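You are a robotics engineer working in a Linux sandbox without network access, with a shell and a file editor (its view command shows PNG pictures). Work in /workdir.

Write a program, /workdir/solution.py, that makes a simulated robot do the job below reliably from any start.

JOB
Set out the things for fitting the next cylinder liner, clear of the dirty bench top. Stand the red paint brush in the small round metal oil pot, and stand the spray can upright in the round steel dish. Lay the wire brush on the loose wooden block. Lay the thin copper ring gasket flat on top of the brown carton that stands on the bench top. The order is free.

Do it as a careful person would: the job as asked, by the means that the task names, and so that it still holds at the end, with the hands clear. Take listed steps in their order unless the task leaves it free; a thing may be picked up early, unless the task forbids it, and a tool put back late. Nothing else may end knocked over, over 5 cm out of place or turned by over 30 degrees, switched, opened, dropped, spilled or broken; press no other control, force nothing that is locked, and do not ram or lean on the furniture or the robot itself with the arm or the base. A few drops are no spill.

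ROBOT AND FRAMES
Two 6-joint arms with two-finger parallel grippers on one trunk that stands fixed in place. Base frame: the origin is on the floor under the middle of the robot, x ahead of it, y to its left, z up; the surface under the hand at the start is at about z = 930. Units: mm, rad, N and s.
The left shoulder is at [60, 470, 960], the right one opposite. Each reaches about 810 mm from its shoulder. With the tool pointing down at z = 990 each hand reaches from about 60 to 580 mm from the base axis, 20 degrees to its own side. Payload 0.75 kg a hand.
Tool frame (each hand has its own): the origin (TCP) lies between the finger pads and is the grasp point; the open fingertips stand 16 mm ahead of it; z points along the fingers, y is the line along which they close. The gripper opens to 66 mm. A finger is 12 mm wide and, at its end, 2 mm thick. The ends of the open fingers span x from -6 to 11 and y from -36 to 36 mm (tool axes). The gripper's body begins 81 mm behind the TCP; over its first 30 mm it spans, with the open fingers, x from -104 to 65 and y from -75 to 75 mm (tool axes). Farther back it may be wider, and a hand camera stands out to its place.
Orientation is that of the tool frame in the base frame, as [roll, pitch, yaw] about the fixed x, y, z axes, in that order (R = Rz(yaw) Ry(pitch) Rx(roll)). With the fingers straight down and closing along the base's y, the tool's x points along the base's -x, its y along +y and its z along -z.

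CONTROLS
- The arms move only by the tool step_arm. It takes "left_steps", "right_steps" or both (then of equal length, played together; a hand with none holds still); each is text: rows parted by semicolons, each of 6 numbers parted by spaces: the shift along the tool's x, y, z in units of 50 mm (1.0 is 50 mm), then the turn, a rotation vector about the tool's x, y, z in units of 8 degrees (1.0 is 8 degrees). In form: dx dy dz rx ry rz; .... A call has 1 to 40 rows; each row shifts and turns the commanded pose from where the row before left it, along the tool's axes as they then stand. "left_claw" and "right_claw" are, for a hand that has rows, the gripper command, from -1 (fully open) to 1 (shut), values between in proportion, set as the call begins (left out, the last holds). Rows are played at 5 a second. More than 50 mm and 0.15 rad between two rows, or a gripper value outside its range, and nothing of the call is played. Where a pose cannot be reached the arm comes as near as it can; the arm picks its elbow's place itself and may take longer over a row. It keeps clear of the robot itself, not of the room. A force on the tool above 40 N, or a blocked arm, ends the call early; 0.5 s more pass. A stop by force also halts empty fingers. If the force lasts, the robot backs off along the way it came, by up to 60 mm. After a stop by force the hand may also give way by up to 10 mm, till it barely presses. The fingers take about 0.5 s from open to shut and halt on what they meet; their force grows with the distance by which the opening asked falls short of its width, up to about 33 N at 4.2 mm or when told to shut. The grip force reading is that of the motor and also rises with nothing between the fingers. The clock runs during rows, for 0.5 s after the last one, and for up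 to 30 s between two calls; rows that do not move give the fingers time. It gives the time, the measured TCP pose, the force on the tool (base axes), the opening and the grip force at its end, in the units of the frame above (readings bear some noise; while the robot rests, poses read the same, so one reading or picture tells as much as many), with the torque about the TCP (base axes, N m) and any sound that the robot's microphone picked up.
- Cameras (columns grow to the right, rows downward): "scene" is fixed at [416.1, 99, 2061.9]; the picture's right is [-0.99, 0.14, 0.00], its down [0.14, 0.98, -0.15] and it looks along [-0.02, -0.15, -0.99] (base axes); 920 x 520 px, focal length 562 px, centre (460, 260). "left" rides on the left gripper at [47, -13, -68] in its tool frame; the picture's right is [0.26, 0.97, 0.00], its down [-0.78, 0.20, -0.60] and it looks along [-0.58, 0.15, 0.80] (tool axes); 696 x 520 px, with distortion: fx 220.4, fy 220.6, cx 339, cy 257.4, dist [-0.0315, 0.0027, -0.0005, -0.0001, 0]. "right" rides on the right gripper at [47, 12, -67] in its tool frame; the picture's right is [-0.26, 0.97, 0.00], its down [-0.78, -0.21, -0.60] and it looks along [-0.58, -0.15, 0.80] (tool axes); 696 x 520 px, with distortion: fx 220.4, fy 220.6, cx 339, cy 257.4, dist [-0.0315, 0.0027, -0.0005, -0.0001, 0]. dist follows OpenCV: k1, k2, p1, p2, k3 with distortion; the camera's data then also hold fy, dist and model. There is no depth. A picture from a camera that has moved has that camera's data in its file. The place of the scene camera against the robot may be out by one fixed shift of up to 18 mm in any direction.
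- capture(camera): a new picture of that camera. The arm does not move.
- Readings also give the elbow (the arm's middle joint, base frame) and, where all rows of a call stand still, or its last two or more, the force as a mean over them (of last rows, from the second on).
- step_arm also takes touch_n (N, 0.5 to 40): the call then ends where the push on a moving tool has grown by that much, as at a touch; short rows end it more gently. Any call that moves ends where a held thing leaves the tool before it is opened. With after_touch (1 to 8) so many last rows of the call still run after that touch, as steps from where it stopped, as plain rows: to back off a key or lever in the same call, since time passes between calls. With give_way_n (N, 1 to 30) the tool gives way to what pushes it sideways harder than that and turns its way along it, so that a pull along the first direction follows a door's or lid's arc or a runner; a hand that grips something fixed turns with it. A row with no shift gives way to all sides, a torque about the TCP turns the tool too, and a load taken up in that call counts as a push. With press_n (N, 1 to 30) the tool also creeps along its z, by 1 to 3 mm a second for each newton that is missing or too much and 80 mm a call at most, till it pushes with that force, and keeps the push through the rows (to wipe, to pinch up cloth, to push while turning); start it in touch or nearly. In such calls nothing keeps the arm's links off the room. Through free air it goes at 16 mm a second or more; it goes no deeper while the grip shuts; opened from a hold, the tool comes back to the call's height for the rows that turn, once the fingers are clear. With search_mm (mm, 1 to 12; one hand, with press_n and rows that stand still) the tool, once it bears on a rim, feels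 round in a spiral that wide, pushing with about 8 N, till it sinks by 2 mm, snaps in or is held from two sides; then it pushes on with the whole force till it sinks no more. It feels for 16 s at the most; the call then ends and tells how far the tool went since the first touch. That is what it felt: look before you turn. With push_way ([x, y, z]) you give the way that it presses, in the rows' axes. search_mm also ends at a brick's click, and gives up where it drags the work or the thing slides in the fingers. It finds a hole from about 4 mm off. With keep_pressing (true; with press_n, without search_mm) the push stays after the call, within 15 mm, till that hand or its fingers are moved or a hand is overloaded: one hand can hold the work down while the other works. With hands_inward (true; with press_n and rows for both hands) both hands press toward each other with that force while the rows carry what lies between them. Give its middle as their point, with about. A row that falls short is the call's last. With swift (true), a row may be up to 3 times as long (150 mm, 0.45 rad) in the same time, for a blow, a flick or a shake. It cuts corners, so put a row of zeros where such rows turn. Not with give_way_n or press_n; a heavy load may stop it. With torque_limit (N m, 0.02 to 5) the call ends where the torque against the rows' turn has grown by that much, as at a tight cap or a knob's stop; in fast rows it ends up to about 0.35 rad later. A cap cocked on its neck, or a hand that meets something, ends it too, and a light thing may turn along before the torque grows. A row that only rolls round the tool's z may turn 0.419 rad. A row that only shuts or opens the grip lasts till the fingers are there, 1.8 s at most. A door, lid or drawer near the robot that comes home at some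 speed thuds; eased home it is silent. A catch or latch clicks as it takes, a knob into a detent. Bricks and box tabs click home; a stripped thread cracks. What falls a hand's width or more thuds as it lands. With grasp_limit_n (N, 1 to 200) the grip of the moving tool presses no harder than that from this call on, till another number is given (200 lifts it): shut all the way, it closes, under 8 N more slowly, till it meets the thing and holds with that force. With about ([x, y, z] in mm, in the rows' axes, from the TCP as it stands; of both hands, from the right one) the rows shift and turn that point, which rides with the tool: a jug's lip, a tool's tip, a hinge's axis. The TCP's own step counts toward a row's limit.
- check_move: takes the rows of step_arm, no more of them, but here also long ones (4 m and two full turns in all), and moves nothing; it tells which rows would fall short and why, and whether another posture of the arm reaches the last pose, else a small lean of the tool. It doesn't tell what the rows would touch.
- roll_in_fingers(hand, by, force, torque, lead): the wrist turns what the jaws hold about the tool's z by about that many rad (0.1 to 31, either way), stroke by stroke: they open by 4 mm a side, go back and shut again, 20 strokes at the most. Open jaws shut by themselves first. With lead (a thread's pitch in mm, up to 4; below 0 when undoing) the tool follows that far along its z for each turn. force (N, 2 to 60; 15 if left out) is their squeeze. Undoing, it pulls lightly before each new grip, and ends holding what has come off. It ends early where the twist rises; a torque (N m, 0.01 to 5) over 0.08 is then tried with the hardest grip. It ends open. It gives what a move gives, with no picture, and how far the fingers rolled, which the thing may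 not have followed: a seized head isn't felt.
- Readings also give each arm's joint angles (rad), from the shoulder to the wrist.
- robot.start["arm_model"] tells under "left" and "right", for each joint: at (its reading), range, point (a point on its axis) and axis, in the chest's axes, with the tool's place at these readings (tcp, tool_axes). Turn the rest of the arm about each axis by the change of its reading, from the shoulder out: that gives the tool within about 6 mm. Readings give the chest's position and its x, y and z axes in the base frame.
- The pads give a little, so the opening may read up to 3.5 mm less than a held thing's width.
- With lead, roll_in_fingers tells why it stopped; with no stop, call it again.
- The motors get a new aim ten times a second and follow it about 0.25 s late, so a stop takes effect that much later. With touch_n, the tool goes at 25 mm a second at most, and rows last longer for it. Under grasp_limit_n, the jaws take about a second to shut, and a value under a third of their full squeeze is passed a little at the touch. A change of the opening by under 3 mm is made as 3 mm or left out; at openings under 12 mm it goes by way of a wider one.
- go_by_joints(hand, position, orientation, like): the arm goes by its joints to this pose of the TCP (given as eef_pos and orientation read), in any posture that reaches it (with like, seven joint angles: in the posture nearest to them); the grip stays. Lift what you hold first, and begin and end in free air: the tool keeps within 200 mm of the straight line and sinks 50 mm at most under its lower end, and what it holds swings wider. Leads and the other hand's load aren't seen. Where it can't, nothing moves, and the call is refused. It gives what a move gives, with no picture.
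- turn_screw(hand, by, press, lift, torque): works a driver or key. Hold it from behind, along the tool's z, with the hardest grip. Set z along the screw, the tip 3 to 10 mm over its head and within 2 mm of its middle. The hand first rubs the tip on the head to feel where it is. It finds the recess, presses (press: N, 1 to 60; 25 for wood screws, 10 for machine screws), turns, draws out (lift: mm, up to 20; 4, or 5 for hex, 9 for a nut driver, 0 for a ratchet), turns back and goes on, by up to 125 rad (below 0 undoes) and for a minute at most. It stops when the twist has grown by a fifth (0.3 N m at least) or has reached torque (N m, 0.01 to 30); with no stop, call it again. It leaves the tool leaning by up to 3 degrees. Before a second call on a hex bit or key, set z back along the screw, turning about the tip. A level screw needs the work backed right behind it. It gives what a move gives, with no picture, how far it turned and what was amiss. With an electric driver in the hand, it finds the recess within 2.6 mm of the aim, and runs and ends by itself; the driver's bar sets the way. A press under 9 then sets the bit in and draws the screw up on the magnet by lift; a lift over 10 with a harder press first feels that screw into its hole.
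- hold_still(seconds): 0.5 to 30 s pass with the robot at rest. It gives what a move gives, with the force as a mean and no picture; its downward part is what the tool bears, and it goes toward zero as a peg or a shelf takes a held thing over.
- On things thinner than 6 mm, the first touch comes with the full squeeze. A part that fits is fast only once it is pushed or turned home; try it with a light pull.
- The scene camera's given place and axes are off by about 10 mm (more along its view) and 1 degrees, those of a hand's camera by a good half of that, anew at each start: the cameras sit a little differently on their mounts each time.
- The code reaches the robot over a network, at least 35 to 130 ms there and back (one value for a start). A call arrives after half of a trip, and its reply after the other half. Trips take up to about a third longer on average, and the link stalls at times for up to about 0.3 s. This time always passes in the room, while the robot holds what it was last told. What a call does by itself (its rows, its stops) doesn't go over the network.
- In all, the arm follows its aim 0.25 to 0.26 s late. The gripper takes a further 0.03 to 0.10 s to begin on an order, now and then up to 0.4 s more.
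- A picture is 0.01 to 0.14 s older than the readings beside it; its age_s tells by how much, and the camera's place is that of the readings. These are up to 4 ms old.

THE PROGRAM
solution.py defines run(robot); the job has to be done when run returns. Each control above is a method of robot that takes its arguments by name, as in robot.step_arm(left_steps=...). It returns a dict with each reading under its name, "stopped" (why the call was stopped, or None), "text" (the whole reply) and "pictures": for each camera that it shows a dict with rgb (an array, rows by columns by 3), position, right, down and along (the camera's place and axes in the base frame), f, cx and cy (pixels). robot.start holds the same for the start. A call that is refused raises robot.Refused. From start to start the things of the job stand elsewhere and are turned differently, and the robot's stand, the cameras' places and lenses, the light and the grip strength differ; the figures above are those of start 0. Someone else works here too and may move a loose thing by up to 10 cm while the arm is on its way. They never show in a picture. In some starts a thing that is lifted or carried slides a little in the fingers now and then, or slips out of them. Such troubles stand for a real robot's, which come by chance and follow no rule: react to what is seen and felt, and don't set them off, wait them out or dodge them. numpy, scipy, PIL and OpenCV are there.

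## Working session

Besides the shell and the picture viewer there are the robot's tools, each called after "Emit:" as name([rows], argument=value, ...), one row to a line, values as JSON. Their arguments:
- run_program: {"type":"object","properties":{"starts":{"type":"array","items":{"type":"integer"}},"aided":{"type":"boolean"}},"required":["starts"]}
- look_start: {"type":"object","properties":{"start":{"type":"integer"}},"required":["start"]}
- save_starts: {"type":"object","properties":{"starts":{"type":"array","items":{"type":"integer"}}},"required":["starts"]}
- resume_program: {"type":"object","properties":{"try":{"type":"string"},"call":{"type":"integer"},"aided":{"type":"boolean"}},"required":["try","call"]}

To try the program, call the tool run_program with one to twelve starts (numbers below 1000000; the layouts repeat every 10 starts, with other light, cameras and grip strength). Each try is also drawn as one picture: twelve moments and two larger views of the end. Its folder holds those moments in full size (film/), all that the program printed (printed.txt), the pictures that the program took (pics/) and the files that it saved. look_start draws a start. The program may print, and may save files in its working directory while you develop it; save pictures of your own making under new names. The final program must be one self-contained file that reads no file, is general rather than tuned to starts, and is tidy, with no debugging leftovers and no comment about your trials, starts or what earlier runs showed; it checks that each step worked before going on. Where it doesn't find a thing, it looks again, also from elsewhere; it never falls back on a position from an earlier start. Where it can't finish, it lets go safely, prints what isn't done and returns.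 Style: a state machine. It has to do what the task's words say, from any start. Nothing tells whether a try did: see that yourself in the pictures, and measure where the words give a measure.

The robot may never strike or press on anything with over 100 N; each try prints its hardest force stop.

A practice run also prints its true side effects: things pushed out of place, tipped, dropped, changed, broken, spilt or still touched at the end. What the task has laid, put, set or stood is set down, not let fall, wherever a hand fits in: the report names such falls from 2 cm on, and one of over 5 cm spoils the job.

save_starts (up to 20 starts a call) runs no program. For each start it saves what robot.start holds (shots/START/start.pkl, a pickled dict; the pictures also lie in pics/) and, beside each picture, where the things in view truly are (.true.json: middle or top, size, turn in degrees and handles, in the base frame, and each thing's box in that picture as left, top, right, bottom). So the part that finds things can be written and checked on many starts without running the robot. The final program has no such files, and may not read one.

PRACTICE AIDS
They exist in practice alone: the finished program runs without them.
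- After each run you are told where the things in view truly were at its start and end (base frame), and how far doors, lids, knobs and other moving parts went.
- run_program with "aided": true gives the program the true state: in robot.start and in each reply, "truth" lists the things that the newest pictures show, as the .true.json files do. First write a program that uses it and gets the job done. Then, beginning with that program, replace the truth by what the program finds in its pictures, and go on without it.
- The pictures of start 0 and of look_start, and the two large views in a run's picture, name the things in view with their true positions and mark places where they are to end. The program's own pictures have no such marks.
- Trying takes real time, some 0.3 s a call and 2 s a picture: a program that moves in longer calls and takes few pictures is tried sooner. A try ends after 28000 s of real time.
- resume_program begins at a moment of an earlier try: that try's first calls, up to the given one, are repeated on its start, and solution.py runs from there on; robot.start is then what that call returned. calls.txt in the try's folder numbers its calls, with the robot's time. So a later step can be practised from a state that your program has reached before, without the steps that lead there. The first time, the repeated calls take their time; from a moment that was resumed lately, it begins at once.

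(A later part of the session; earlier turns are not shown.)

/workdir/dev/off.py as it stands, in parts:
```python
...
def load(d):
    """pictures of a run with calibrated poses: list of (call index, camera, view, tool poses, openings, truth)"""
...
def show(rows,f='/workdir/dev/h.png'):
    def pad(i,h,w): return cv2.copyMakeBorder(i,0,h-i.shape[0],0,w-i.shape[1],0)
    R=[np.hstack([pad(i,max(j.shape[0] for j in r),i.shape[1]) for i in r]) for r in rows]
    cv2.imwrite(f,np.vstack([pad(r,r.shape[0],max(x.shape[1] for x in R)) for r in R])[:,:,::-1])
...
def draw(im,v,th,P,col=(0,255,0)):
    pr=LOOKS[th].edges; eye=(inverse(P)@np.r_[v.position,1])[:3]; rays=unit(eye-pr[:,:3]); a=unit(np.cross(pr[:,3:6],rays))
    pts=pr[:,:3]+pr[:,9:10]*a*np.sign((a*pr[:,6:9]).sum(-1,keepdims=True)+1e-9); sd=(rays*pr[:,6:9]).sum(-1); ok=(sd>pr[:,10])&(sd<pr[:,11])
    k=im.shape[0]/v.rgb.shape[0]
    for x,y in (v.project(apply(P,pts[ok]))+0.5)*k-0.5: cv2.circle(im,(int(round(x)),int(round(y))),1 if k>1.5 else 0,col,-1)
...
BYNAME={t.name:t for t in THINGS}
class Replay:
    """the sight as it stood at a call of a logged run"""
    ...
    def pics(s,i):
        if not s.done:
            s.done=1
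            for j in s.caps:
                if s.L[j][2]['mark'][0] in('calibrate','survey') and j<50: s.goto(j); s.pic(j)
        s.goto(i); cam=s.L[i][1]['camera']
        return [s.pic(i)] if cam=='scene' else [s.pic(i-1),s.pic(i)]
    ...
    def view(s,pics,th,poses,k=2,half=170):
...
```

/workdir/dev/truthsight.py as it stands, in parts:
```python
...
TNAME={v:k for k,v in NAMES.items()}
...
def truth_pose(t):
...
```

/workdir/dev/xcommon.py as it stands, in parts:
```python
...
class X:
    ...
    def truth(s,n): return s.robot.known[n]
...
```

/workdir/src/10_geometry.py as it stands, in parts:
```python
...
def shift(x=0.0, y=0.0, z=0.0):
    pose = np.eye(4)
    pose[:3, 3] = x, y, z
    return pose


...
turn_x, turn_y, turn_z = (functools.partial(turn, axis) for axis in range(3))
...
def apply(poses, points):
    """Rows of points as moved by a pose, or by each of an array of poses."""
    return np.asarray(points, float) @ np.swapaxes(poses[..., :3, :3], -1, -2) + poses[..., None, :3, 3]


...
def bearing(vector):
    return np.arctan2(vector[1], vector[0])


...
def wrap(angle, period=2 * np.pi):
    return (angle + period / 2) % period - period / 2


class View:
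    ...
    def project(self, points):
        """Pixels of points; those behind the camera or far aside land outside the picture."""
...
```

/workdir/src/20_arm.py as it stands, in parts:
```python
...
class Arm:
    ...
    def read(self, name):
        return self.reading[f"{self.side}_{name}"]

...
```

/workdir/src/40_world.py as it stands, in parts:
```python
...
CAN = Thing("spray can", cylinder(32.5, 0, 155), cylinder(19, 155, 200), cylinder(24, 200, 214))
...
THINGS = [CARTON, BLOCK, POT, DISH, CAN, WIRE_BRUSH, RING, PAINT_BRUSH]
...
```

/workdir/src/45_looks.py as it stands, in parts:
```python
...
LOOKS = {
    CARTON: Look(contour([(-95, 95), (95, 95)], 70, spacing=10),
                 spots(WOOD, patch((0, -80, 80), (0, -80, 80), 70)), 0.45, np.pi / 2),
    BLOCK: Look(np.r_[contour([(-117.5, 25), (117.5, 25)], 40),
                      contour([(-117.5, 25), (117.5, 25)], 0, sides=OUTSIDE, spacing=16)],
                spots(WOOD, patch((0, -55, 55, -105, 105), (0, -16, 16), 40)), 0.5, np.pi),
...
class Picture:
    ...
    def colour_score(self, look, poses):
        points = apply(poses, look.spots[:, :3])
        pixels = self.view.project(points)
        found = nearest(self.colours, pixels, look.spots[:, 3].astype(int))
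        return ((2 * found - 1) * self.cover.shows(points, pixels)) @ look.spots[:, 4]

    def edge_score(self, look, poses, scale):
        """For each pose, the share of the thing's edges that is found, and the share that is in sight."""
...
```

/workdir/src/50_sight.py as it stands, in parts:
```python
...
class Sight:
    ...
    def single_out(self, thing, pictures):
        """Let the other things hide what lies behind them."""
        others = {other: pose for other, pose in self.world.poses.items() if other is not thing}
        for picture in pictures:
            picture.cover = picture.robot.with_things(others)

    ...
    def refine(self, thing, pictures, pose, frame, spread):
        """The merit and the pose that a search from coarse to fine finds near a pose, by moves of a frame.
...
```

```bash
cd /workdir && cat dev/off.py dev/r1.py dev/r2.py dev/ed.py dev/sm.sh dev/ih1.py dev/ih2.py; ls runs; ls runs/015_start3 | head -30; df -h . | tail -1
```

```text
import sys,pickle,glob,json,time
src=''.join(open(f).read() for f in sorted(glob.glob('/workdir/src/*.py'))); exec(src)
np.set_printoptions(precision=2,suppress=True,linewidth=200)
class Rb: pass
def load(d):
    """pictures of a run with calibrated poses: list of (call index, camera, view, tool poses, openings, truth)"""
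    d=glob.glob('/workdir/runs/'+d+'*')[0]
    L=pickle.load(open(d+'/log.pkl','rb')); C=pickle.load(open(d+'/cal.pkl','rb'))
    r=Rb(); r.start=L[0][2]; arms={s:Arm(r,s) for s in('left','right')}; out=[]; known={}
    for s,a in arms.items(): a.offsets,a.mount,a.lens=C['arms'][s]
    for i,(n,k,rep) in enumerate(L):
        if 'left_eef_pos' in rep:
            for a in arms.values(): a.reading=rep
        for t in rep.get('truth',[]) or []: known[t['name']]=t
        for c,p in rep.get('pictures',{}).items():
            v=View(p); v=v.at(C['scene']) if c=='scene' else v.at(arms[c].camera_pose(arms[c].read_joints(),arms[c].offsets,arms[c].mount))
            out.append(dict(i=i,cam=c,view=v,tool={s:a.pose for s,a in arms.items()},q={s:a.joints for s,a in arms.items()},w={s:a.opening for s,a in arms.items()},truth=dict(known)))
    return out,arms
def plane(view,o,u,v,ur,vr,k=4,grid=10):
    U,V=np.meshgrid(np.arange(ur[0],ur[1],1/k),np.arange(vr[1],vr[0],-1/k))
    im=sample(view.rgb,view.project(np.array(o)+U[...,None]*np.array(u)+V[...,None]*np.array(v)),cv2.INTER_CUBIC)
    im=(255*(im/255)**0.7).astype(np.uint8)
    for a in range(int(np.ceil(ur[0]/grid))*grid,ur[1],grid):
        for b in range(int(np.ceil(vr[0]/grid))*grid,vr[1],grid):
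            cv2.circle(im,(int((a-ur[0])*k),int((vr[1]-b)*k)),1,(0,255,0) if a and b%50 else (0,255,255),-1)
        if a%(2*grid)==0: cv2.putText(im,str(a),(int((a-ur[0])*k)-8,10),0,0.35,(255,255,0),1)
    for b in range(int(np.ceil(vr[0]/grid))*grid,vr[1],grid):
        if b%(2*grid)==0: cv2.putText(im,str(b),(0,int((vr[1]-b)*k)+3),0,0.35,(255,255,0),1)
    return im
def show(rows,f='/workdir/dev/h.png'):
    def pad(i,h,w): return cv2.copyMakeBorder(i,0,h-i.shape[0],0,w-i.shape[1],0)
    R=[np.hstack([pad(i,max(j.shape[0] for j in r),i.shape[1]) for i in r]) for r in rows]
    cv2.imwrite(f,np.vstack([pad(r,r.shape[0],max(x.shape[1] for x in R)) for r in R])[:,:,::-1])
exec(open('/workdir/dev/truthsight.py').read().split('class Sight')[0])
def load_true(run):
    """as load, with the transform from the true frame into the calibrated one"""
    O,arms=load(run); R=pickle.load(open('/workdir/dev/rows_%s.pkl'%run,'rb'))
    P=np.array([r['tool'][:3,3] for r in R]); Q=np.array([r['true_tool'][:3,3] for r in R])
    s=least_squares(lambda x:(apply(shift(x[0],x[1],0)@turn_z(x[2]),Q)-P).ravel(),np.zeros(3),loss='soft_l1'); G=shift(s.x[0],s.x[1],0)@turn_z(s.x[2])
    return O,arms,G
def shot(n):
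    s=pickle.load(open('/workdir/shots/%d/start.pkl'%n,'rb')); T={t['name']:t for t in json.load(open('/workdir/shots/%d/pics/000_scene.true.json'%n))['things']}
    return s,T
def draw(im,v,th,P,col=(0,255,0)):
    pr=LOOKS[th].edges; eye=(inverse(P)@np.r_[v.position,1])[:3]; rays=unit(eye-pr[:,:3]); a=unit(np.cross(pr[:,3:6],rays))
    pts=pr[:,:3]+pr[:,9:10]*a*np.sign((a*pr[:,6:9]).sum(-1,keepdims=True)+1e-9); sd=(rays*pr[:,6:9]).sum(-1); ok=(sd>pr[:,10])&(sd<pr[:,11])
    k=im.shape[0]/v.rgb.shape[0]
    for x,y in (v.project(apply(P,pts[ok]))+0.5)*k-0.5: cv2.circle(im,(int(round(x)),int(round(y))),1 if k>1.5 else 0,col,-1)
def held(run,name):
    """pairs of hand views (after closing, after the carry) in the tool frame, with the record of in_hand"""
    d=glob.glob('/workdir/runs/'+run+'*')[0]; L=pickle.load(open(d+'/log.pkl','rb')); C=pickle.load(open(d+'/cal.pkl','rb')); out=[]
    for i,(n,k,r) in enumerate(L):
        if 'in_hand' in r and r['in_hand']['thing']==name:
            cam=k['camera']; j=max(j for j in range(i) if L[j][0]=='capture' and L[j][1]['camera']==cam)
            off,mount,lens=C['arms'][cam]; V=[View(L[x][2]['pictures'][cam]).at(from_vector(mount)@lens) for x in(j,i)]
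            known={}
            for e in L[:i+1]:
                for t in e[2].get('truth',[]) or []: known[t['name']]=t
            out.append(dict(r['in_hand'],A=V[0],B=V[1],i=i,run=run,cam=cam,mark=r['mark'],truth=known,w=[e[2][cam+'_grip_width'] for e in L[:i] if cam+'_grip_width' in e[2]][-1]))
    return out
BYNAME={t.name:t for t in THINGS}
class Replay:
    """the sight as it stood at a call of a logged run"""
    def __init__(s,run):
        d=glob.glob('/workdir/runs/'+run+'*')[0]; s.L=L=pickle.load(open(d+'/log.pkl','rb')); s.C=C=pickle.load(open(d+'/cal.pkl','rb'))
        s.r=r=Rb(); r.start=L[0][2]; s.arms={k:Arm(r,k) for k in('left','right')}
        for k,a in s.arms.items(): a.offsets,a.mount,a.lens=C['arms'][k]
        s.w=World(); s.cal=Calibration(r,list(s.arms.values())); s.cal.given=C['scene']; s.S=Sight(r,list(s.arms.values()),s.cal,s.w)
        s.caps=[i for i,e in enumerate(L) if e[0]=='capture']; s.done=0
    def goto(s,i):
        for a in s.arms.values(): a.reading=[e[2] for e in s.L[:i+1] if 'left_joint angles' in e[2]][-1]
        s.truth={}
        for e in s.L[:i+1]:
            for t in e[2].get('truth',[]) or []: s.truth[t['name']]=t
        rec=s.L[i][2]; f=(rec.get('finds') or [rec.get('in_hand')])[0]
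        if f: s.w.poses={BYNAME[k]:v for k,v in f['poses'].items()}; s.w.edge=f.get('edge',s.w.edge)
    def pic(s,i):
        cam=s.L[i][1]['camera']; s.r.capture=lambda camera:s.L[i][2]
        return s.S.picture(s.arms.get(cam))
    def pics(s,i):
        if not s.done:
            s.done=1
            for j in s.caps:
                if s.L[j][2]['mark'][0] in('calibrate','survey') and j<50: s.goto(j); s.pic(j)
        s.goto(i); cam=s.L[i][1]['camera']
        return [s.pic(i)] if cam=='scene' else [s.pic(i-1),s.pic(i)]
    def desc(s,th,P):
        t=s.truth.get(TNAME[th]); c=apply(P,[0,0,(199 if th is CAN else th.height)/2])[0]
        return '%s %s yaw %d tilt %d'%(th.name,c.round().astype(int).tolist(),np.degrees(bearing(P[:,0])),np.degrees(np.arccos(min(P[2,2],1))))+(' ERR %s true yaw %s tilt %s'%((c-t['centre']).round().astype(int).tolist(),t['yaw'],t['tilt']) if t else '')
    def view(s,pics,th,poses,k=2,half=170):
        ims=[]
        for p in pics:
            im=cv2.resize((255*(p.view.rgb/255)**0.7).astype(np.uint8),None,fx=k,fy=k,interpolation=cv2.INTER_CUBIC)
            hid=cv2.resize((p.robot.heights>0).astype(np.uint8),None,fx=k,fy=k,interpolation=0); cv2.drawContours(im,cv2.findContours(hid,1,1)[0],-1,(0,128,255),1)
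            for P,c in zip(poses,[(0,255,0),(255,0,255),(255,255,0)]): draw(im,p.view,th,P,c)
            if p.view.focal[0]>400:
                x,y=np.clip(p.view.project(poses[0][:3,3]),half,[920-half,520-half]).astype(int); im=im[(y-half)*k:(y+half)*k,(x-half)*k:(x+half)*k]
            ims.append(im)
        return ims
exec(open('/workdir/dev/off.py').read())
rows=[]
for spec in sys.argv[1:]:
    run,i,name=spec.split(':'); R=Replay(run); i=int(i); th=[t for t in THINGS if name in t.name][0]
    while not [f for f in R.L[i][2].get('finds',[]) if f['thing']==th.name]: i+=1
    pics=R.pics(i); f=[f for f in R.L[i][2]['finds'] if f['thing']==th.name][0]
    R.w.poses={BYNAME[k]:v for k,v in f['poses'].items()}
    bo=R.S.best_of
    def b(*a):
        r=bo(*a)
        if r[1] is not None: print('  %.2f'%r[0],len(a[2]),R.desc(th,r[1]))
        return r
    R.S.best_of=b; print(run,i)
    m,P=R.S.find(th,pics,170 if len(pics)>1 else np.inf); print('%.2f'%m,R.desc(th,P)); poses=[P,f['last']]
    for n,Q in zip(('found','last'),poses): print(n,[(np.round(p.edge_score(LOOKS[th],Q[None],1),2).ravel().tolist(),p.colour_score(LOOKS[th],Q[None]).round(2).tolist()) for p in pics])
    rows.append(R.view(pics,th,poses,k=2,half=130))
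rows=[[r[0]]+[cv2.resize(x,None,fx=0.5,fy=0.5,interpolation=cv2.INTER_AREA) for x in r[1:]] for r in rows]
if all(len(r)==1 for r in rows): rows=[sum(rows[a:a+3],[]) for a in range(0,len(rows),3)]
show(rows)
# list logged looks that went wrong
exec(open('/workdir/dev/off.py').read())
for d in sorted(sum([glob.glob('/workdir/runs/'+a+'*') for a in sys.argv[1:]],[])):
    L=pickle.load(open(d+'/log.pkl','rb')); T={}; out=[]
    for i,e in enumerate(L):
        for t in e[2].get('truth',[]) or []: T[t['name']]=t
        for f in e[2].get('finds',[]):
            if i<44 or f['pose'] is None: continue
            th=BYNAME[f['thing']]; t=T[TNAME[th]]; c=apply(f['pose'],[0,0,(199 if th is CAN else th.height)/2])[0]; err=np.linalg.norm(c-t['centre'])
            if (err>14 and f['merit']>0.03) or f['merit']<-0.02: out.append('%d:%s(%s m%.2f e%d)'%(i,th.name.split()[-1] if 'brush' not in th.name else th.name.split()[0],e[2]['mark'][0][:4],f['merit'],err))
    print(d.split('/')[-1],' '.join(out))
def sub(p,pairs):
    p='/workdir/src/'+p; s=open(p).read()
    for a,b in pairs:
        if isinstance(a,tuple): a=s[s.index(a[0]):s.index(a[1],s.index(a[0])) if a[1] else None]
        assert s.count(a)==1,(p,a,s.count(a)); s=s.replace(a,b)
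    open(p,'w').write(s)
#!/bin/bash
# brief of runs: sm.sh 015
for d in /workdir/runs/$1*; do echo "#### $(basename $d)"; grep -v -E '^ +[0-9]+ [lr] ' $d/notes.txt | awk '/== choose/{f=1} f' | awk '/^== approach/{printf "%s%s/%s(%s) ", "\n", $4,$5,$3; next} /^== (search|recover|put_back|calibrate)/{printf "[%s %s] ", $2,$3; next} /SETBACK|GONE|Traceback|Error/{printf "{%s} ", substr($0,1,90); next} /find m/{ if ($5>12 || $3<0.0) printf "\n      %s", substr($0,5,135); next} /^cpu/{print "\n" $0}'; done
exec(open('/workdir/dev/off.py').read())
rows=[]
for run in sys.argv[2:]:
    d=glob.glob('/workdir/runs/'+run+'*')[0]; L=pickle.load(open(d+'/log.pkl','rb'))
    for i,(n,k,r) in enumerate(L):
        if 'in_hand' in r and r['in_hand']['thing']==sys.argv[1]:
            cam=k['camera']; j=max(j for j in range(i) if L[j][0]=='capture' and L[j][1]['camera']==cam)
            rows.append([np.asarray(L[x][2]['pictures'][cam]['rgb'],np.uint8)[40:460,120:560] for x in(j,i)]); print(run,j,i)
rows=[sum(rows[a:a+2],[]) for a in range(0,len(rows),2)]
show([[(255*(im/255)**0.7).astype(np.uint8) for im in r] for r in rows])
exec(open('/workdir/dev/off.py').read())
ims=[]
for run in sys.argv[1:]:
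    for h in held(run,'paint brush'):
        if h['mark'][1]!='StandPaintBrush': continue
        for v in (h['A'],h['B']):
            im=cv2.resize((255*(v.rgb/255)**0.7).astype(np.uint8),None,fx=2,fy=2,interpolation=cv2.INTER_CUBIC); draw(im,v,PAINT_BRUSH,h['before']); ims.append(im[0:800,340:940])
        print(h['before'].round(2))
show([ims[:4]])
002_start0
003_start18
003_start28
003_start8
004_start0
005_start0
006_start0
007_start1
007_start2
007_start3
007_start4
008_start3
009_start3
010_start1
010_start2
010_start5
010_start7
011_start2
012_start2
013_start7
014_start3
014_start4
015_start10
015_start3
015_start6
015_start7
015_start8
015_start9
cal.pkl
calls.txt
film
film.png
log.pkl
notes.txt
pics
printed.txt
snaps.pkl
solution.py
/dev/vda        252G  6.3G   75G   8% /
```

```bash
cd /workdir && sed -n 1,40p dev/truthsight.py; python3 - <<'E'
import pickle
L=pickle.load(open('runs/015_start3/log.pkl','rb'))
for e in L[200:210]:
    for t in e[2].get('truth',[]):
        if 'paint' in t['name'] or 'can' in t['name']: print(t)
    if e[2].get('truth'): break
E
dev/sm.sh 015
```

```text
NAMES={'paint brush':PAINT_BRUSH,'oil pot':POT,'spray can':CAN,'steel parts dish':DISH,'wire brush':WIRE_BRUSH,'wooden block':BLOCK,'copper gasket':RING,'liner seals box':CARTON}
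TNAME={v:k for k,v in NAMES.items()}
VALVES=Thing('valves',Solid(0,25,70,0,0,190))
def truth_pose(t):
    th=NAMES[t['name']]; c=np.array(t['centre'],float)
    if th in(PAINT_BRUSH,WIRE_BRUSH) and t['tilt']>3 and t.get('handles'):
        d=c-np.array(t['handles'][0]); R=turn_z(bearing(d))@turn_y(np.arctan2(-d[2],np.hypot(d[0],d[1])))
    else: R=turn_z(0 if th in(POT,CAN,DISH,RING) else np.radians(t['yaw']))
    h=199 if th is CAN else th.height
    P=shift(*c)@R@shift(z=-h/2)
    if t['tilt']<1 and abs(P[2,3]-BENCH)<1.6: P[2,3]=BENCH
    return P
class Sight:
    def __init__(s,robot,arms,cal,world): s.robot,s.arms,s.cal,s.world=robot,arms,cal,world
    def capture(s,arm=None):
        if arm is None:
            v=View(s.robot.capture(camera='scene')['pictures']['scene']); return v if s.cal.given is None else v.at(s.cal.scene_pose())
        v=View(s.robot.capture(camera=arm.side)['pictures'][arm.side]); return v.at(arm.camera_pose(arm.read_joints(),arm.offsets,arm.mount))
    def survey(s):
        s.cal.draw_chart(s.capture())
        for n,th in NAMES.items(): s.world.poses[th]=truth_pose(s.robot.known[n])
        if not np.isfinite(s.world.edge):
            s.world.edge=s.world.poses[CARTON][0,3]-320; s.world.poses[VALVES]=shift(s.world.edge+312,s.world.poses[CARTON][1,3]-515,BENCH)
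    def follow(s,thing,arm):
        s.capture(); s.capture(arm); t=s.robot.known[TNAME[thing]]; say('    truth',t['name'],t['centre'],t['yaw'],t['tilt'],t['foot_top_z'],t.get('handles',''))
        s.world.poses[thing]=truth_pose(t)
{'name': 'paint brush', 'centre': [451.0, -22.0, 1034.0], 'size': [176.0, 41.0, 13.0], 'yaw': 0.0, 'tilt': 98, 'foot_top_z': [946.0, 1123.0], 'handles': [[444.0, -22.0, 1085.0]]}
{'name': 'spray can', 'centre': [565.0, -193.0, 1043.0], 'size': [65.0, 65.0, 199.0], 'yaw': 161.0, 'tilt': 0, 'foot_top_z': [944.0, 1143.0]}
#### 015_start10

StandCan/right(45) 
      find m 0.08 moved 14 spray can [567, -332, 1044] yaw 29 tilt 0  ERR [0, 4, 0] true yaw 70.0 tilt 0 z [944.0, 1143.0]
LayWireBrush/left(76) 
DrawRingOut/left(103) 
LayRing/left(122) 
CentreRing/left(151) 
      find m 0.55 moved 15 copper ring [585, 4, 1001] yaw 0 tilt 0  ERR [2, 2, 0] true yaw -91.0 tilt 0 z [1000.0, 1002.0]
StandPaintBrush/right(170) {!! SETBACK carry stopped in row 6 (right hand): the held thing left the tool; the commande} [recover 184] 
StandPaintBrush/right(189) 
      find m 0.22 moved 15 paint brush [599, -175, 1023] yaw 144 tilt 100  ERR [-1, 7, 1] true yaw 166.0 tilt 85 z [934.0, 1110.0]
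cpu 75.814864479
#### 015_start3

StandCan/right(45) 
LayWireBrush/left(72) 
DrawRingOut/left(95) 
LayRing/left(109) 
CentreRing/left(134) 
StandPaintBrush/right(152) 
      find m 0.29 moved 65 paint brush [510, -13, 992] yaw -158 tilt 139  ERR [2, -3, -1] true yaw -159.0 tilt 40 z [930.0, 1055.0]
StraightenPaintBrush/right(180) 
      find m 0.21 moved 104 paint brush [431, -23, 936] yaw 0 tilt 0  ERR [-11, -4, -56] true yaw -7.0 tilt 140 z [931.0, 1054.0]
StandPaintBrush/right(206) 
      find m 0.58 moved 119 paint brush [449, -11, 993] yaw -20 tilt 138  ERR [1, -3, -1] true yaw -21.0 tilt 139 z [931.0, 1056.0]
StraightenPaintBrush/left(215) 
      find m 0.00 moved 156 oil pot [580, 95, 960] yaw 0 tilt 0  ERR [101, 119, 0] true yaw -63.0 tilt 0 z [930.0, 990.0][put_back 229] 
      find m 0.27 moved 50 paint brush [450, -6, 1011] yaw -38 tilt 97  ERR [-20, 16, 16] true yaw -24.0 tilt 179 z [987.0, 1004.0]
cpu 85.497351248
#### 015_start6

StandCan/right(45) {!! SETBACK carry stopped in row 7 (right hand): the held thing left the tool; the commande} [recover 59] 
StandCan/right(65) 
      find m 0.06 moved 82 spray can [374, -423, 1030] yaw -9 tilt 0  ERR [-64, -41, 0] true yaw 167.0 tilt 0 z [930.0, 1129.0]
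      find m 0.18 moved 79 spray can [445, -384, 1030] yaw 133 tilt 0  ERR [7, -2, 0] true yaw 167.0 tilt 0 z [930.0, 1129.0]
StandCan/right(82) 
      find m 0.03 moved 70 spray can [393, -430, 1030] yaw 87 tilt 0  ERR [-45, -48, 0] true yaw 167.0 tilt 0 z [930.0, 1129.0]
StandCan/right(93) 
      find m 0.05 moved 68 spray can [387, -419, 1030] yaw 108 tilt 0  ERR [-51, -37, 0] true yaw 167.0 tilt 0 z [930.0, 1129.0]
      find m 0.18 moved 67 spray can [445, -384, 1030] yaw 133 tilt 0  ERR [7, -2, 0] true yaw 167.0 tilt 0 z [930.0, 1129.0]
StandCan/right(107) 
      find m 0.07 moved 80 spray can [375, -421, 1030] yaw 96 tilt 0  ERR [-63, -39, 0] true yaw 167.0 tilt 0 z [930.0, 1129.0]
      find m 0.18 moved 79 spray can [445, -384, 1030] yaw 133 tilt 0  ERR [7, -2, 0] true yaw 167.0 tilt 0 z [930.0, 1129.0]
StandCan/right(122) 
      find m 0.07 moved 79 spray can [375, -421, 1030] yaw 95 tilt 0  ERR [-63, -39, 0] true yaw 167.0 tilt 0 z [930.0, 1129.0]
      find m 0.18 moved 80 spray can [444, -384, 1030] yaw 133 tilt 0  ERR [6, -2, 0] true yaw 167.0 tilt 0 z [930.0, 1129.0]
LayWireBrush/left(137) {!! SETBACK carry stopped in row 6 (left hand): the held thing left the tool; the commanded} [recover 148] 
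LayWireBrush/left(153) 
      find m 0.10 moved 21 wire brush [560, 208, 990] yaw -5 tilt 0  ERR [-1, 3, 0] true yaw -6.0 tilt 0 z [970.0, 1010.0]
DrawRingOut/left(178) 
      find m 0.44 moved 13 copper ring [377, 15, 937] yaw 0 tilt 4  ERR [5, 3, 6] true yaw -2.0 tilt 0 z [930.0, 932.0]
LayRing/left(194) 
CentreRing/left(224) 
      find m 0.44 moved 14 copper ring [644, 54, 1001] yaw 0 tilt 0  ERR [6, 3, 0] true yaw -1.0 tilt 0 z [1000.0, 1002.0]
StandPaintBrush/right(243) 
      find m -0.04 moved 5 oil pot [586, -114, 960] yaw 0 tilt 0  ERR [8, -1, 0] true yaw 108.0 tilt 0 z [930.0, 990.0]
      find m -0.03 moved 5 oil pot [586, -114, 960] yaw 0 tilt 0  ERR [8, -1, 0] true yaw 108.0 tilt 0 z [930.0, 990.0][put_back 264] 
StandPaintBrush/right(272) 
      find m -0.05 moved 5 oil pot [585, -114, 960] yaw 0 tilt 0  ERR [7, -1, 0] true yaw 108.0 tilt 0 z [930.0, 990.0]
      find m -0.05 moved 6 oil pot [584, -114, 960] yaw 0 tilt 0  ERR [6, -1, 0] true yaw 108.0 tilt 0 z [930.0, 990.0][put_back 292] 
StandPaintBrush/right(300) 
      find m -0.05 moved 7 oil pot [582, -115, 960] yaw 0 tilt 0  ERR [4, -2, 0] true yaw 108.0 tilt 0 z [930.0, 990.0]
      find m -0.05 moved 7 oil pot [582, -114, 960] yaw 0 tilt 0  ERR [4, -1, 0] true yaw 108.0 tilt 0 z [930.0, 990.0][put_back 323] 
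StandPaintBrush/right(331) 
      find m 0.00 moved 46 oil pot [597, -156, 960] yaw 0 tilt 0  ERR [12, -46, 0] true yaw 108.0 tilt 0 z [930.0, 990.0]
      find m 0.00 moved 46 oil pot [595, -156, 960] yaw 0 tilt 0  ERR [10, -46, 0] true yaw 108.0 tilt 0 z [930.0, 990.0][put_back 350] 
      find m 0.27 moved 21 paint brush [477, -136, 959] yaw 18 tilt 9  ERR [8, -1, -5] true yaw 22.0 tilt 23 z [925.0, 1004.0]
StandPaintBrush/right(358) 
StandPaintBrush/right(366) 
      find m -0.03 moved 3 oil pot [595, -109, 960] yaw 0 tilt 0  ERR [8, 0, 0] true yaw 107.0 tilt 0 z [930.0, 990.0]
      find m -0.02 moved 3 oil pot [596, -109, 960] yaw 0 tilt 0  ERR [9, 0, 0] true yaw 107.0 tilt 0 z [930.0, 990.0]
      find m -0.02 moved 4 oil pot [596, -111, 960] yaw 0 tilt 0  ERR [9, -2, 0] true yaw 107.0 tilt 0 z [930.0, 990.0]
      find m -0.02 moved 4 oil pot [596, -111, 960] yaw 0 tilt 0  ERR [9, -2, 0] true yaw 107.0 tilt 0 z [930.0, 990.0][put_back 395] 
      find m 0.27 moved 51 paint brush [482, -140, 936] yaw 5 tilt 0  ERR [1, -7, -32] true yaw 15.0 tilt 22 z [928.0, 1007.0]
cpu 143.155113785
#### 015_start7

StandCan/right(45) 
      find m 0.20 moved 23 spray can [586, -337, 1044] yaw 0 tilt 0  ERR [-3, 9, 0] true yaw 40.0 tilt 0 z [944.0, 1143.0]
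LayWireBrush/left(73) 
DrawRingOut/right(102) 
LayRing/right(118) 
CentreRing/right(146) 
      find m 0.45 moved 22 copper ring [576, -12, 1001] yaw 0 tilt 0  ERR [-3, 0, 0] true yaw -59.0 tilt 0 z [1000.0, 1002.0]
CentreRing/right(164) 
CentreRing/right(183) 
      find m 0.49 moved 15 copper ring [585, -10, 1003] yaw -1 tilt 0  ERR [-4, 0, 2] true yaw -59.0 tilt 0 z [1000.0, 1002.0]
StandPaintBrush/right(203) 
      find m 0.01 moved 142 oil pot [575, -69, 960] yaw 0 tilt 0  ERR [-115, 89, 0] true yaw -8.0 tilt 0 z [930.0, 990.0]
      find m 0.01 moved 129 oil pot [591, -69, 960] yaw 0 tilt 0  ERR [-99, 89, 0] true yaw -8.0 tilt 0 z [930.0, 990.0][put_back 225] 
StandPaintBrush/right(233) 
      find m 0.01 moved 132 oil pot [588, -69, 960] yaw 0 tilt 0  ERR [-102, 89, 0] true yaw -8.0 tilt 0 z [930.0, 990.0]
      find m 0.01 moved 131 oil pot [589, -69, 960] yaw 0 tilt 0  ERR [-101, 89, 0] true yaw -8.0 tilt 0 z [930.0, 990.0][put_back 255] 
StandPaintBrush/right(263) 
      find m 0.01 moved 132 oil pot [587, -69, 960] yaw 0 tilt 0  ERR [-103, 89, 0] true yaw -8.0 tilt 0 z [930.0, 990.0]
      find m 0.01 moved 129 oil pot [591, -69, 960] yaw 0 tilt 0  ERR [-99, 89, 0] true yaw -8.0 tilt 0 z [930.0, 990.0][put_back 286] 
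StandPaintBrush/right(294) 
      find m 0.01 moved 126 oil pot [601, -65, 960] yaw 0 tilt 0  ERR [-89, 93, 0] true yaw -8.0 tilt 0 z [930.0, 990.0]
      find m 0.01 moved 142 oil pot [575, -69, 960] yaw 0 tilt 0  ERR [-115, 89, 0] true yaw -8.0 tilt 0 z [930.0, 990.0][put_back 316] 
StandPaintBrush/right(323) 
      find m 0.01 moved 143 oil pot [574, -68, 960] yaw 0 tilt 0  ERR [-116, 90, 0] true yaw -8.0 tilt 0 z [930.0, 990.0]
      find m 0.01 moved 133 oil pot [587, -69, 960] yaw 0 tilt 0  ERR [-103, 89, 0] true yaw -8.0 tilt 0 z [930.0, 990.0][put_back 344] 
StandPaintBrush/right(351) {!! SETBACK carry stopped in row 5 (right hand): the held thing left the tool; the commande} [recover 363] 
cpu 113.63444570600001
#### 015_start8

StandCan/right(45) 
      find m 0.17 moved 15 spray can [583, -337, 1045] yaw 44 tilt 3  ERR [-4, 9, 2] true yaw -96.0 tilt 0 z [944.0, 1143.0]
LayWireBrush/left(78) 
      find m 0.13 moved 65 wire brush [541, 155, 992] yaw -8 tilt 77  ERR [-6, -22, 2] true yaw -2.0 tilt 0 z [970.0, 1010.0]
LayWireBrush/left(104) 
      find m 0.19 moved 70 wire brush [539, 180, 990] yaw 0 tilt 0  ERR [-8, 3, 0] true yaw -2.0 tilt 0 z [970.0, 1010.0]
DrawRingOut/right(112) 
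LayRing/left(131) 
CentreRing/left(162) 
      find m 0.46 moved 13 copper ring [584, 2, 1004] yaw -1 tilt 0  ERR [-2, 3, 3] true yaw -86.0 tilt 0 z [1000.0, 1002.0]
StandPaintBrush/right(179) 
      find m -0.01 moved 3 oil pot [580, -178, 960] yaw 0 tilt 0  ERR [2, 2, 0] true yaw 32.0 tilt 0 z [930.0, 990.0]
cpu 86.617994011
#### 015_start9

StandCan/right(46) 
      find m 0.17 moved 16 spray can [512, -171, 1044] yaw 57 tilt 0  ERR [-2, -3, 0] true yaw -83.0 tilt 0 z [944.0, 1143.0]
LayWireBrush/left(81) 
DrawRingOut/left(106) 
LayRing/left(123) 
CentreRing/left(150) 
      find m 0.53 moved 14 copper ring [537, 145, 1002] yaw 0 tilt 0  ERR [1, -3, 1] true yaw -91.0 tilt 0 z [1000.0, 1002.0]
StandPaintBrush/right(167) 
      find m 0.01 moved 172 oil pot [480, 150, 960] yaw 0 tilt 0  ERR [-8, 165, 0] true yaw 155.0 tilt 0 z [930.0, 990.0]
      find m 0.19 moved 124 paint brush [454, -40, 994] yaw 36 tilt 57  ERR [-5, -6, 2] true yaw 32.0 tilt 141 z [931.0, 1054.0][search 194] 
      find m 0.03 moved 17 oil pot [489, -15, 960] yaw 0 tilt 0  ERR [1, 0, 0] true yaw 155.0 tilt 0 z [930.0, 990.0]
      find m 0.02 moved 17 oil pot [489, -15, 960] yaw 0 tilt 0  ERR [1, 0, 0] true yaw 155.0 tilt 0 z [930.0, 990.0]
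      find m 0.02 moved 16 oil pot [488, -16, 960] yaw 0 tilt 0  ERR [0, -1, 0] true yaw 155.0 tilt 0 z [930.0, 990.0]
      find m 0.03 moved 17 oil pot [489, -15, 960] yaw 0 tilt 0  ERR [1, 0, 0] true yaw 155.0 tilt 0 z [930.0, 990.0]
StraightenPaintBrush/left(212) 
      find m 0.58 moved 15 paint brush [460, -37, 992] yaw 30 tilt 139  ERR [1, -3, 0] true yaw 32.0 tilt 141 z [931.0, 1054.0]
StraightenPaintBrush/right(220) 
cpu 82.009138832
```

```bash
cd /workdir && python3 dev/r1.py 015_start6:75:can 015_start6:262:pot 015_start7:223:pot
```

```text
015_start6 75
  -0.14 1 spray can [445, -381, 1030] yaw 133 tilt 0 ERR [7, 1, 0] true yaw 167.0 tilt 0
  0.06 1800 spray can [374, -423, 1030] yaw -9 tilt 0 ERR [-64, -41, 0] true yaw 167.0 tilt 0
0.06 spray can [374, -423, 1030] yaw -9 tilt 0 ERR [-64, -41, 0] true yaw 167.0 tilt 0
found [([-0.0, 0.03], [0.1]), ([0.02, 0.28], [0.75])]
last [([0.12, 0.43], [-0.04]), ([0.06, 0.4], [0.02])]
015_start6 262
  -0.03 1 oil pot [586, -114, 960] yaw 0 tilt 0 ERR [8, -1, 0] true yaw 108.0 tilt 0
  0.01 1419 oil pot [568, -146, 960] yaw 0 tilt 0 ERR [-10, -33, 0] true yaw 108.0 tilt 0
-0.03 oil pot [586, -114, 960] yaw 0 tilt 0 ERR [8, -1, 0] true yaw 108.0 tilt 0
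found [([0.14, 0.31], [-0.3]), ([0.0, 0.0], [0.0])]
last [([0.1, 0.31], [-0.37]), ([0.0, 0.0], [0.0])]
015_start7 223
  -0.08 1 oil pot [686, -157, 960] yaw 0 tilt 0 ERR [-4, 1, 0] true yaw -8.0 tilt 0
  0.01 1323 oil pot [595, -68, 960] yaw 0 tilt 0 ERR [-95, 90, 0] true yaw -8.0 tilt 0
0.01 oil pot [595, -68, 960] yaw 0 tilt 0 ERR [-95, 90, 0] true yaw -8.0 tilt 0
found [([0.06, 0.14], [0.0]), ([0.0, 0.0], [0.0])]
last [([0.22, 0.65], [-0.41]), ([0.0, 0.0], [0.0])]
```

View /workdir/dev/h.png

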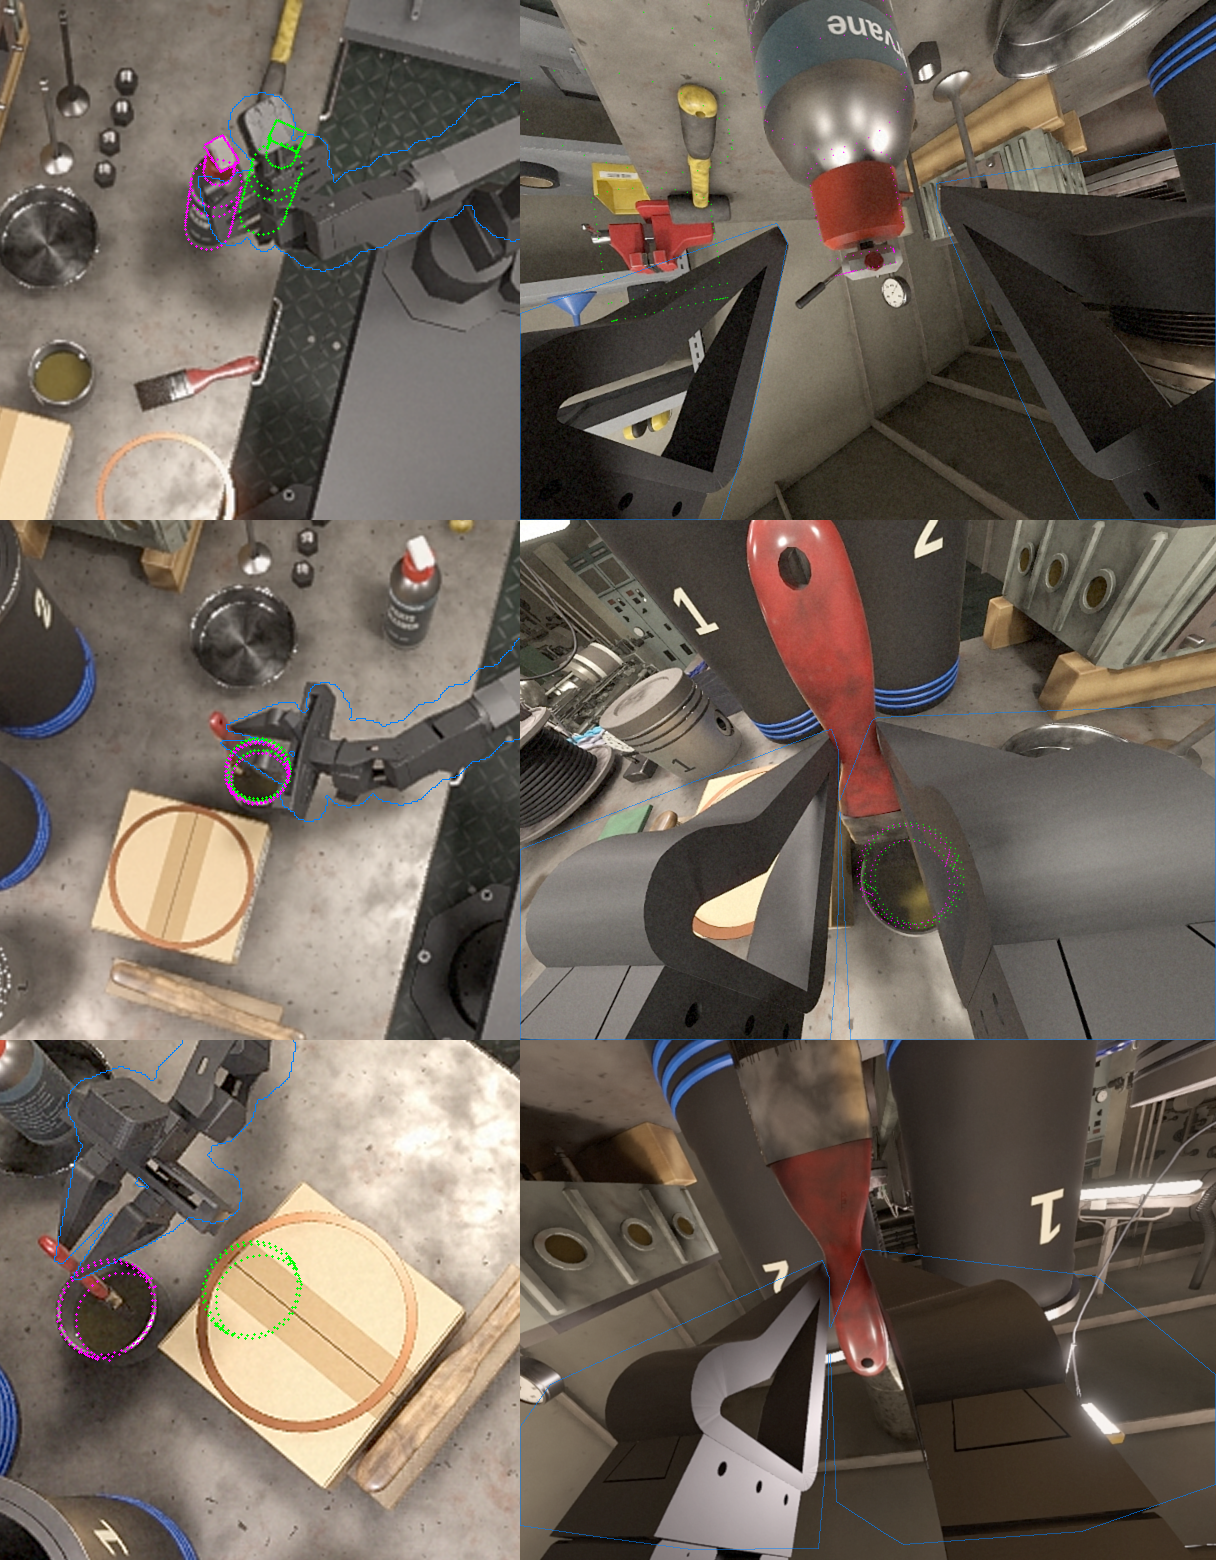

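```bash
cd /workdir && cat >> dev/off.py <<'E'
def gauge(L):
    """the rigid move from the true frame into the calibrated one, from the finds of the resting things"""
    T={}; P=[]; Q=[]
    for i,e in enumerate(L):
        for t in e[2].get('truth',[]) or []: T[t['name']]=t
        for f in e[2].get('finds',[]):
            th=BYNAME[f['thing']]
            if i>=44 and f['merit']>0.15 and f['pose'][2,2]>0.9999 and th is not CAN and TNAME[th] in T:
                P.append(f['pose'][:3,3]); Q.append(truth_pose(T[TNAME[th]])[:3,3])
    P,Q=np.array(P),np.array(Q)
    s=least_squares(lambda x:(apply(shift(x[0],x[1],0)@turn_z(x[2]),Q)-P)[:,:2].ravel(),np.zeros(3),loss='cauchy')
    return shift(s.x[0],s.x[1],0)@turn_z(s.x[2])
def true_pose(R,th):
    t=R.truth[TNAME[th]]; P=truth_pose(t)
    if th is CAN and t['tilt']<20: P=P@turn_z(np.radians(t['yaw']))
    return R.G@P
_init=Replay.__init__
def _i(s,run):
    _init(s,run); s.G=gauge(s.L); s.run=run
Replay.__init__=_i
def runs(*pats): return [d.split('/')[-1] for p in pats for d in sorted(glob.glob('/workdir/runs/'+p+'*'))]
E
sed -i "s#glob.glob('/workdir/runs/'+run+'\*')\[0\]#sorted(glob.glob('/workdir/runs/'+run+'*'),key=len)[0]#g" dev/off.py
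cat > dev/b1.py <<'E'
# close-range overlays of a thing at its true pose
exec(open('/workdir/dev/off.py').read())
th=[t for t in THINGS if sys.argv[1] in t.name][0]; ims=[]
for run in runs(*sys.argv[3:]):
    R=Replay(run); n=0
    for i in R.caps:
        rec=R.L[i][2]
        if rec['mark'][0]==sys.argv[2] and [f for f in rec.get('finds',[]) if f['thing']==th.name] and n<1:
            n+=1; pics=R.pics(i); R.S.single_out(th,pics); P0=true_pose(R,th)
            m,P=R.S.refine(th,pics,P0,P0,np.array([3,3,0,0,0,0.3 if th is CAN else 0.02]))
            print(run,i,'%.2f'%m,(P-P0)[:3,3],np.degrees(wrap(bearing(P[:,0])-bearing(P0[:,0]),np.pi)).round(),[(np.round(p.edge_score(LOOKS[th],P[None],1),2).ravel().tolist(),p.colour_score(LOOKS[th],P[None]).round(2).tolist()) for p in pics])
            p=pics[-1]; im=cv2.resize((255*(p.view.rgb/255)**0.7).astype(np.uint8),None,fx=2,fy=2,interpolation=cv2.INTER_CUBIC); draw(im,p.view,th,P)
            c=p.view.project(apply(P,[0,0,th.height*0.7]))[0]; x,y=np.clip(c,[100,170],[596,350]).astype(int); ims.append(im[2*(y-170):2*(y+170),2*(x-100):2*(x+100)])
show([ims[a:a+4] for a in range(0,len(ims),4)])
E
python3 dev/b1.py can grasp 014 015
```

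```text
014_start3 52 0.05 [-0.73  0.53  0.  ] -39.0 [([0.17, 0.58], [1.08]), ([0.08, 0.43], [0.05])]
014_start4 52 0.13 [-0.13 -0.37  0.  ] -18.0 [([0.15, 0.54], [0.77]), ([0.06, 0.46], [0.92])]
015_start10 51 0.28 [-1.38  0.61  0.  ] -39.0 [([0.17, 0.51], [0.99]), ([0.08, 0.43], [1.1])]
015_start3 52 0.08 [-0.88  1.32  0.  ] -40.0 [([0.19, 0.57], [0.95]), ([0.1, 0.43], [0.1])]
015_start6 53 -0.01 [-1.59 -0.66  0.  ] -35.0 [([0.1, 0.36], [0.43]), ([0.11, 0.42], [0.11])]
015_start7 51 0.24 [-0.69  1.18  0.  ] -41.0 [([0.13, 0.32], [0.98]), ([0.1, 0.46], [0.7])]
015_start8 53 0.26 [-0.59  1.14  0.  ] -39.0 [([0.08, 0.23], [0.68]), ([0.09, 0.43], [1.15])]
015_start9 52 0.27 [ 2.21 -0.89  0.  ] -37.0 [([0.18, 0.52], [0.82]), ([0.1, 0.44], [1.15])]
```

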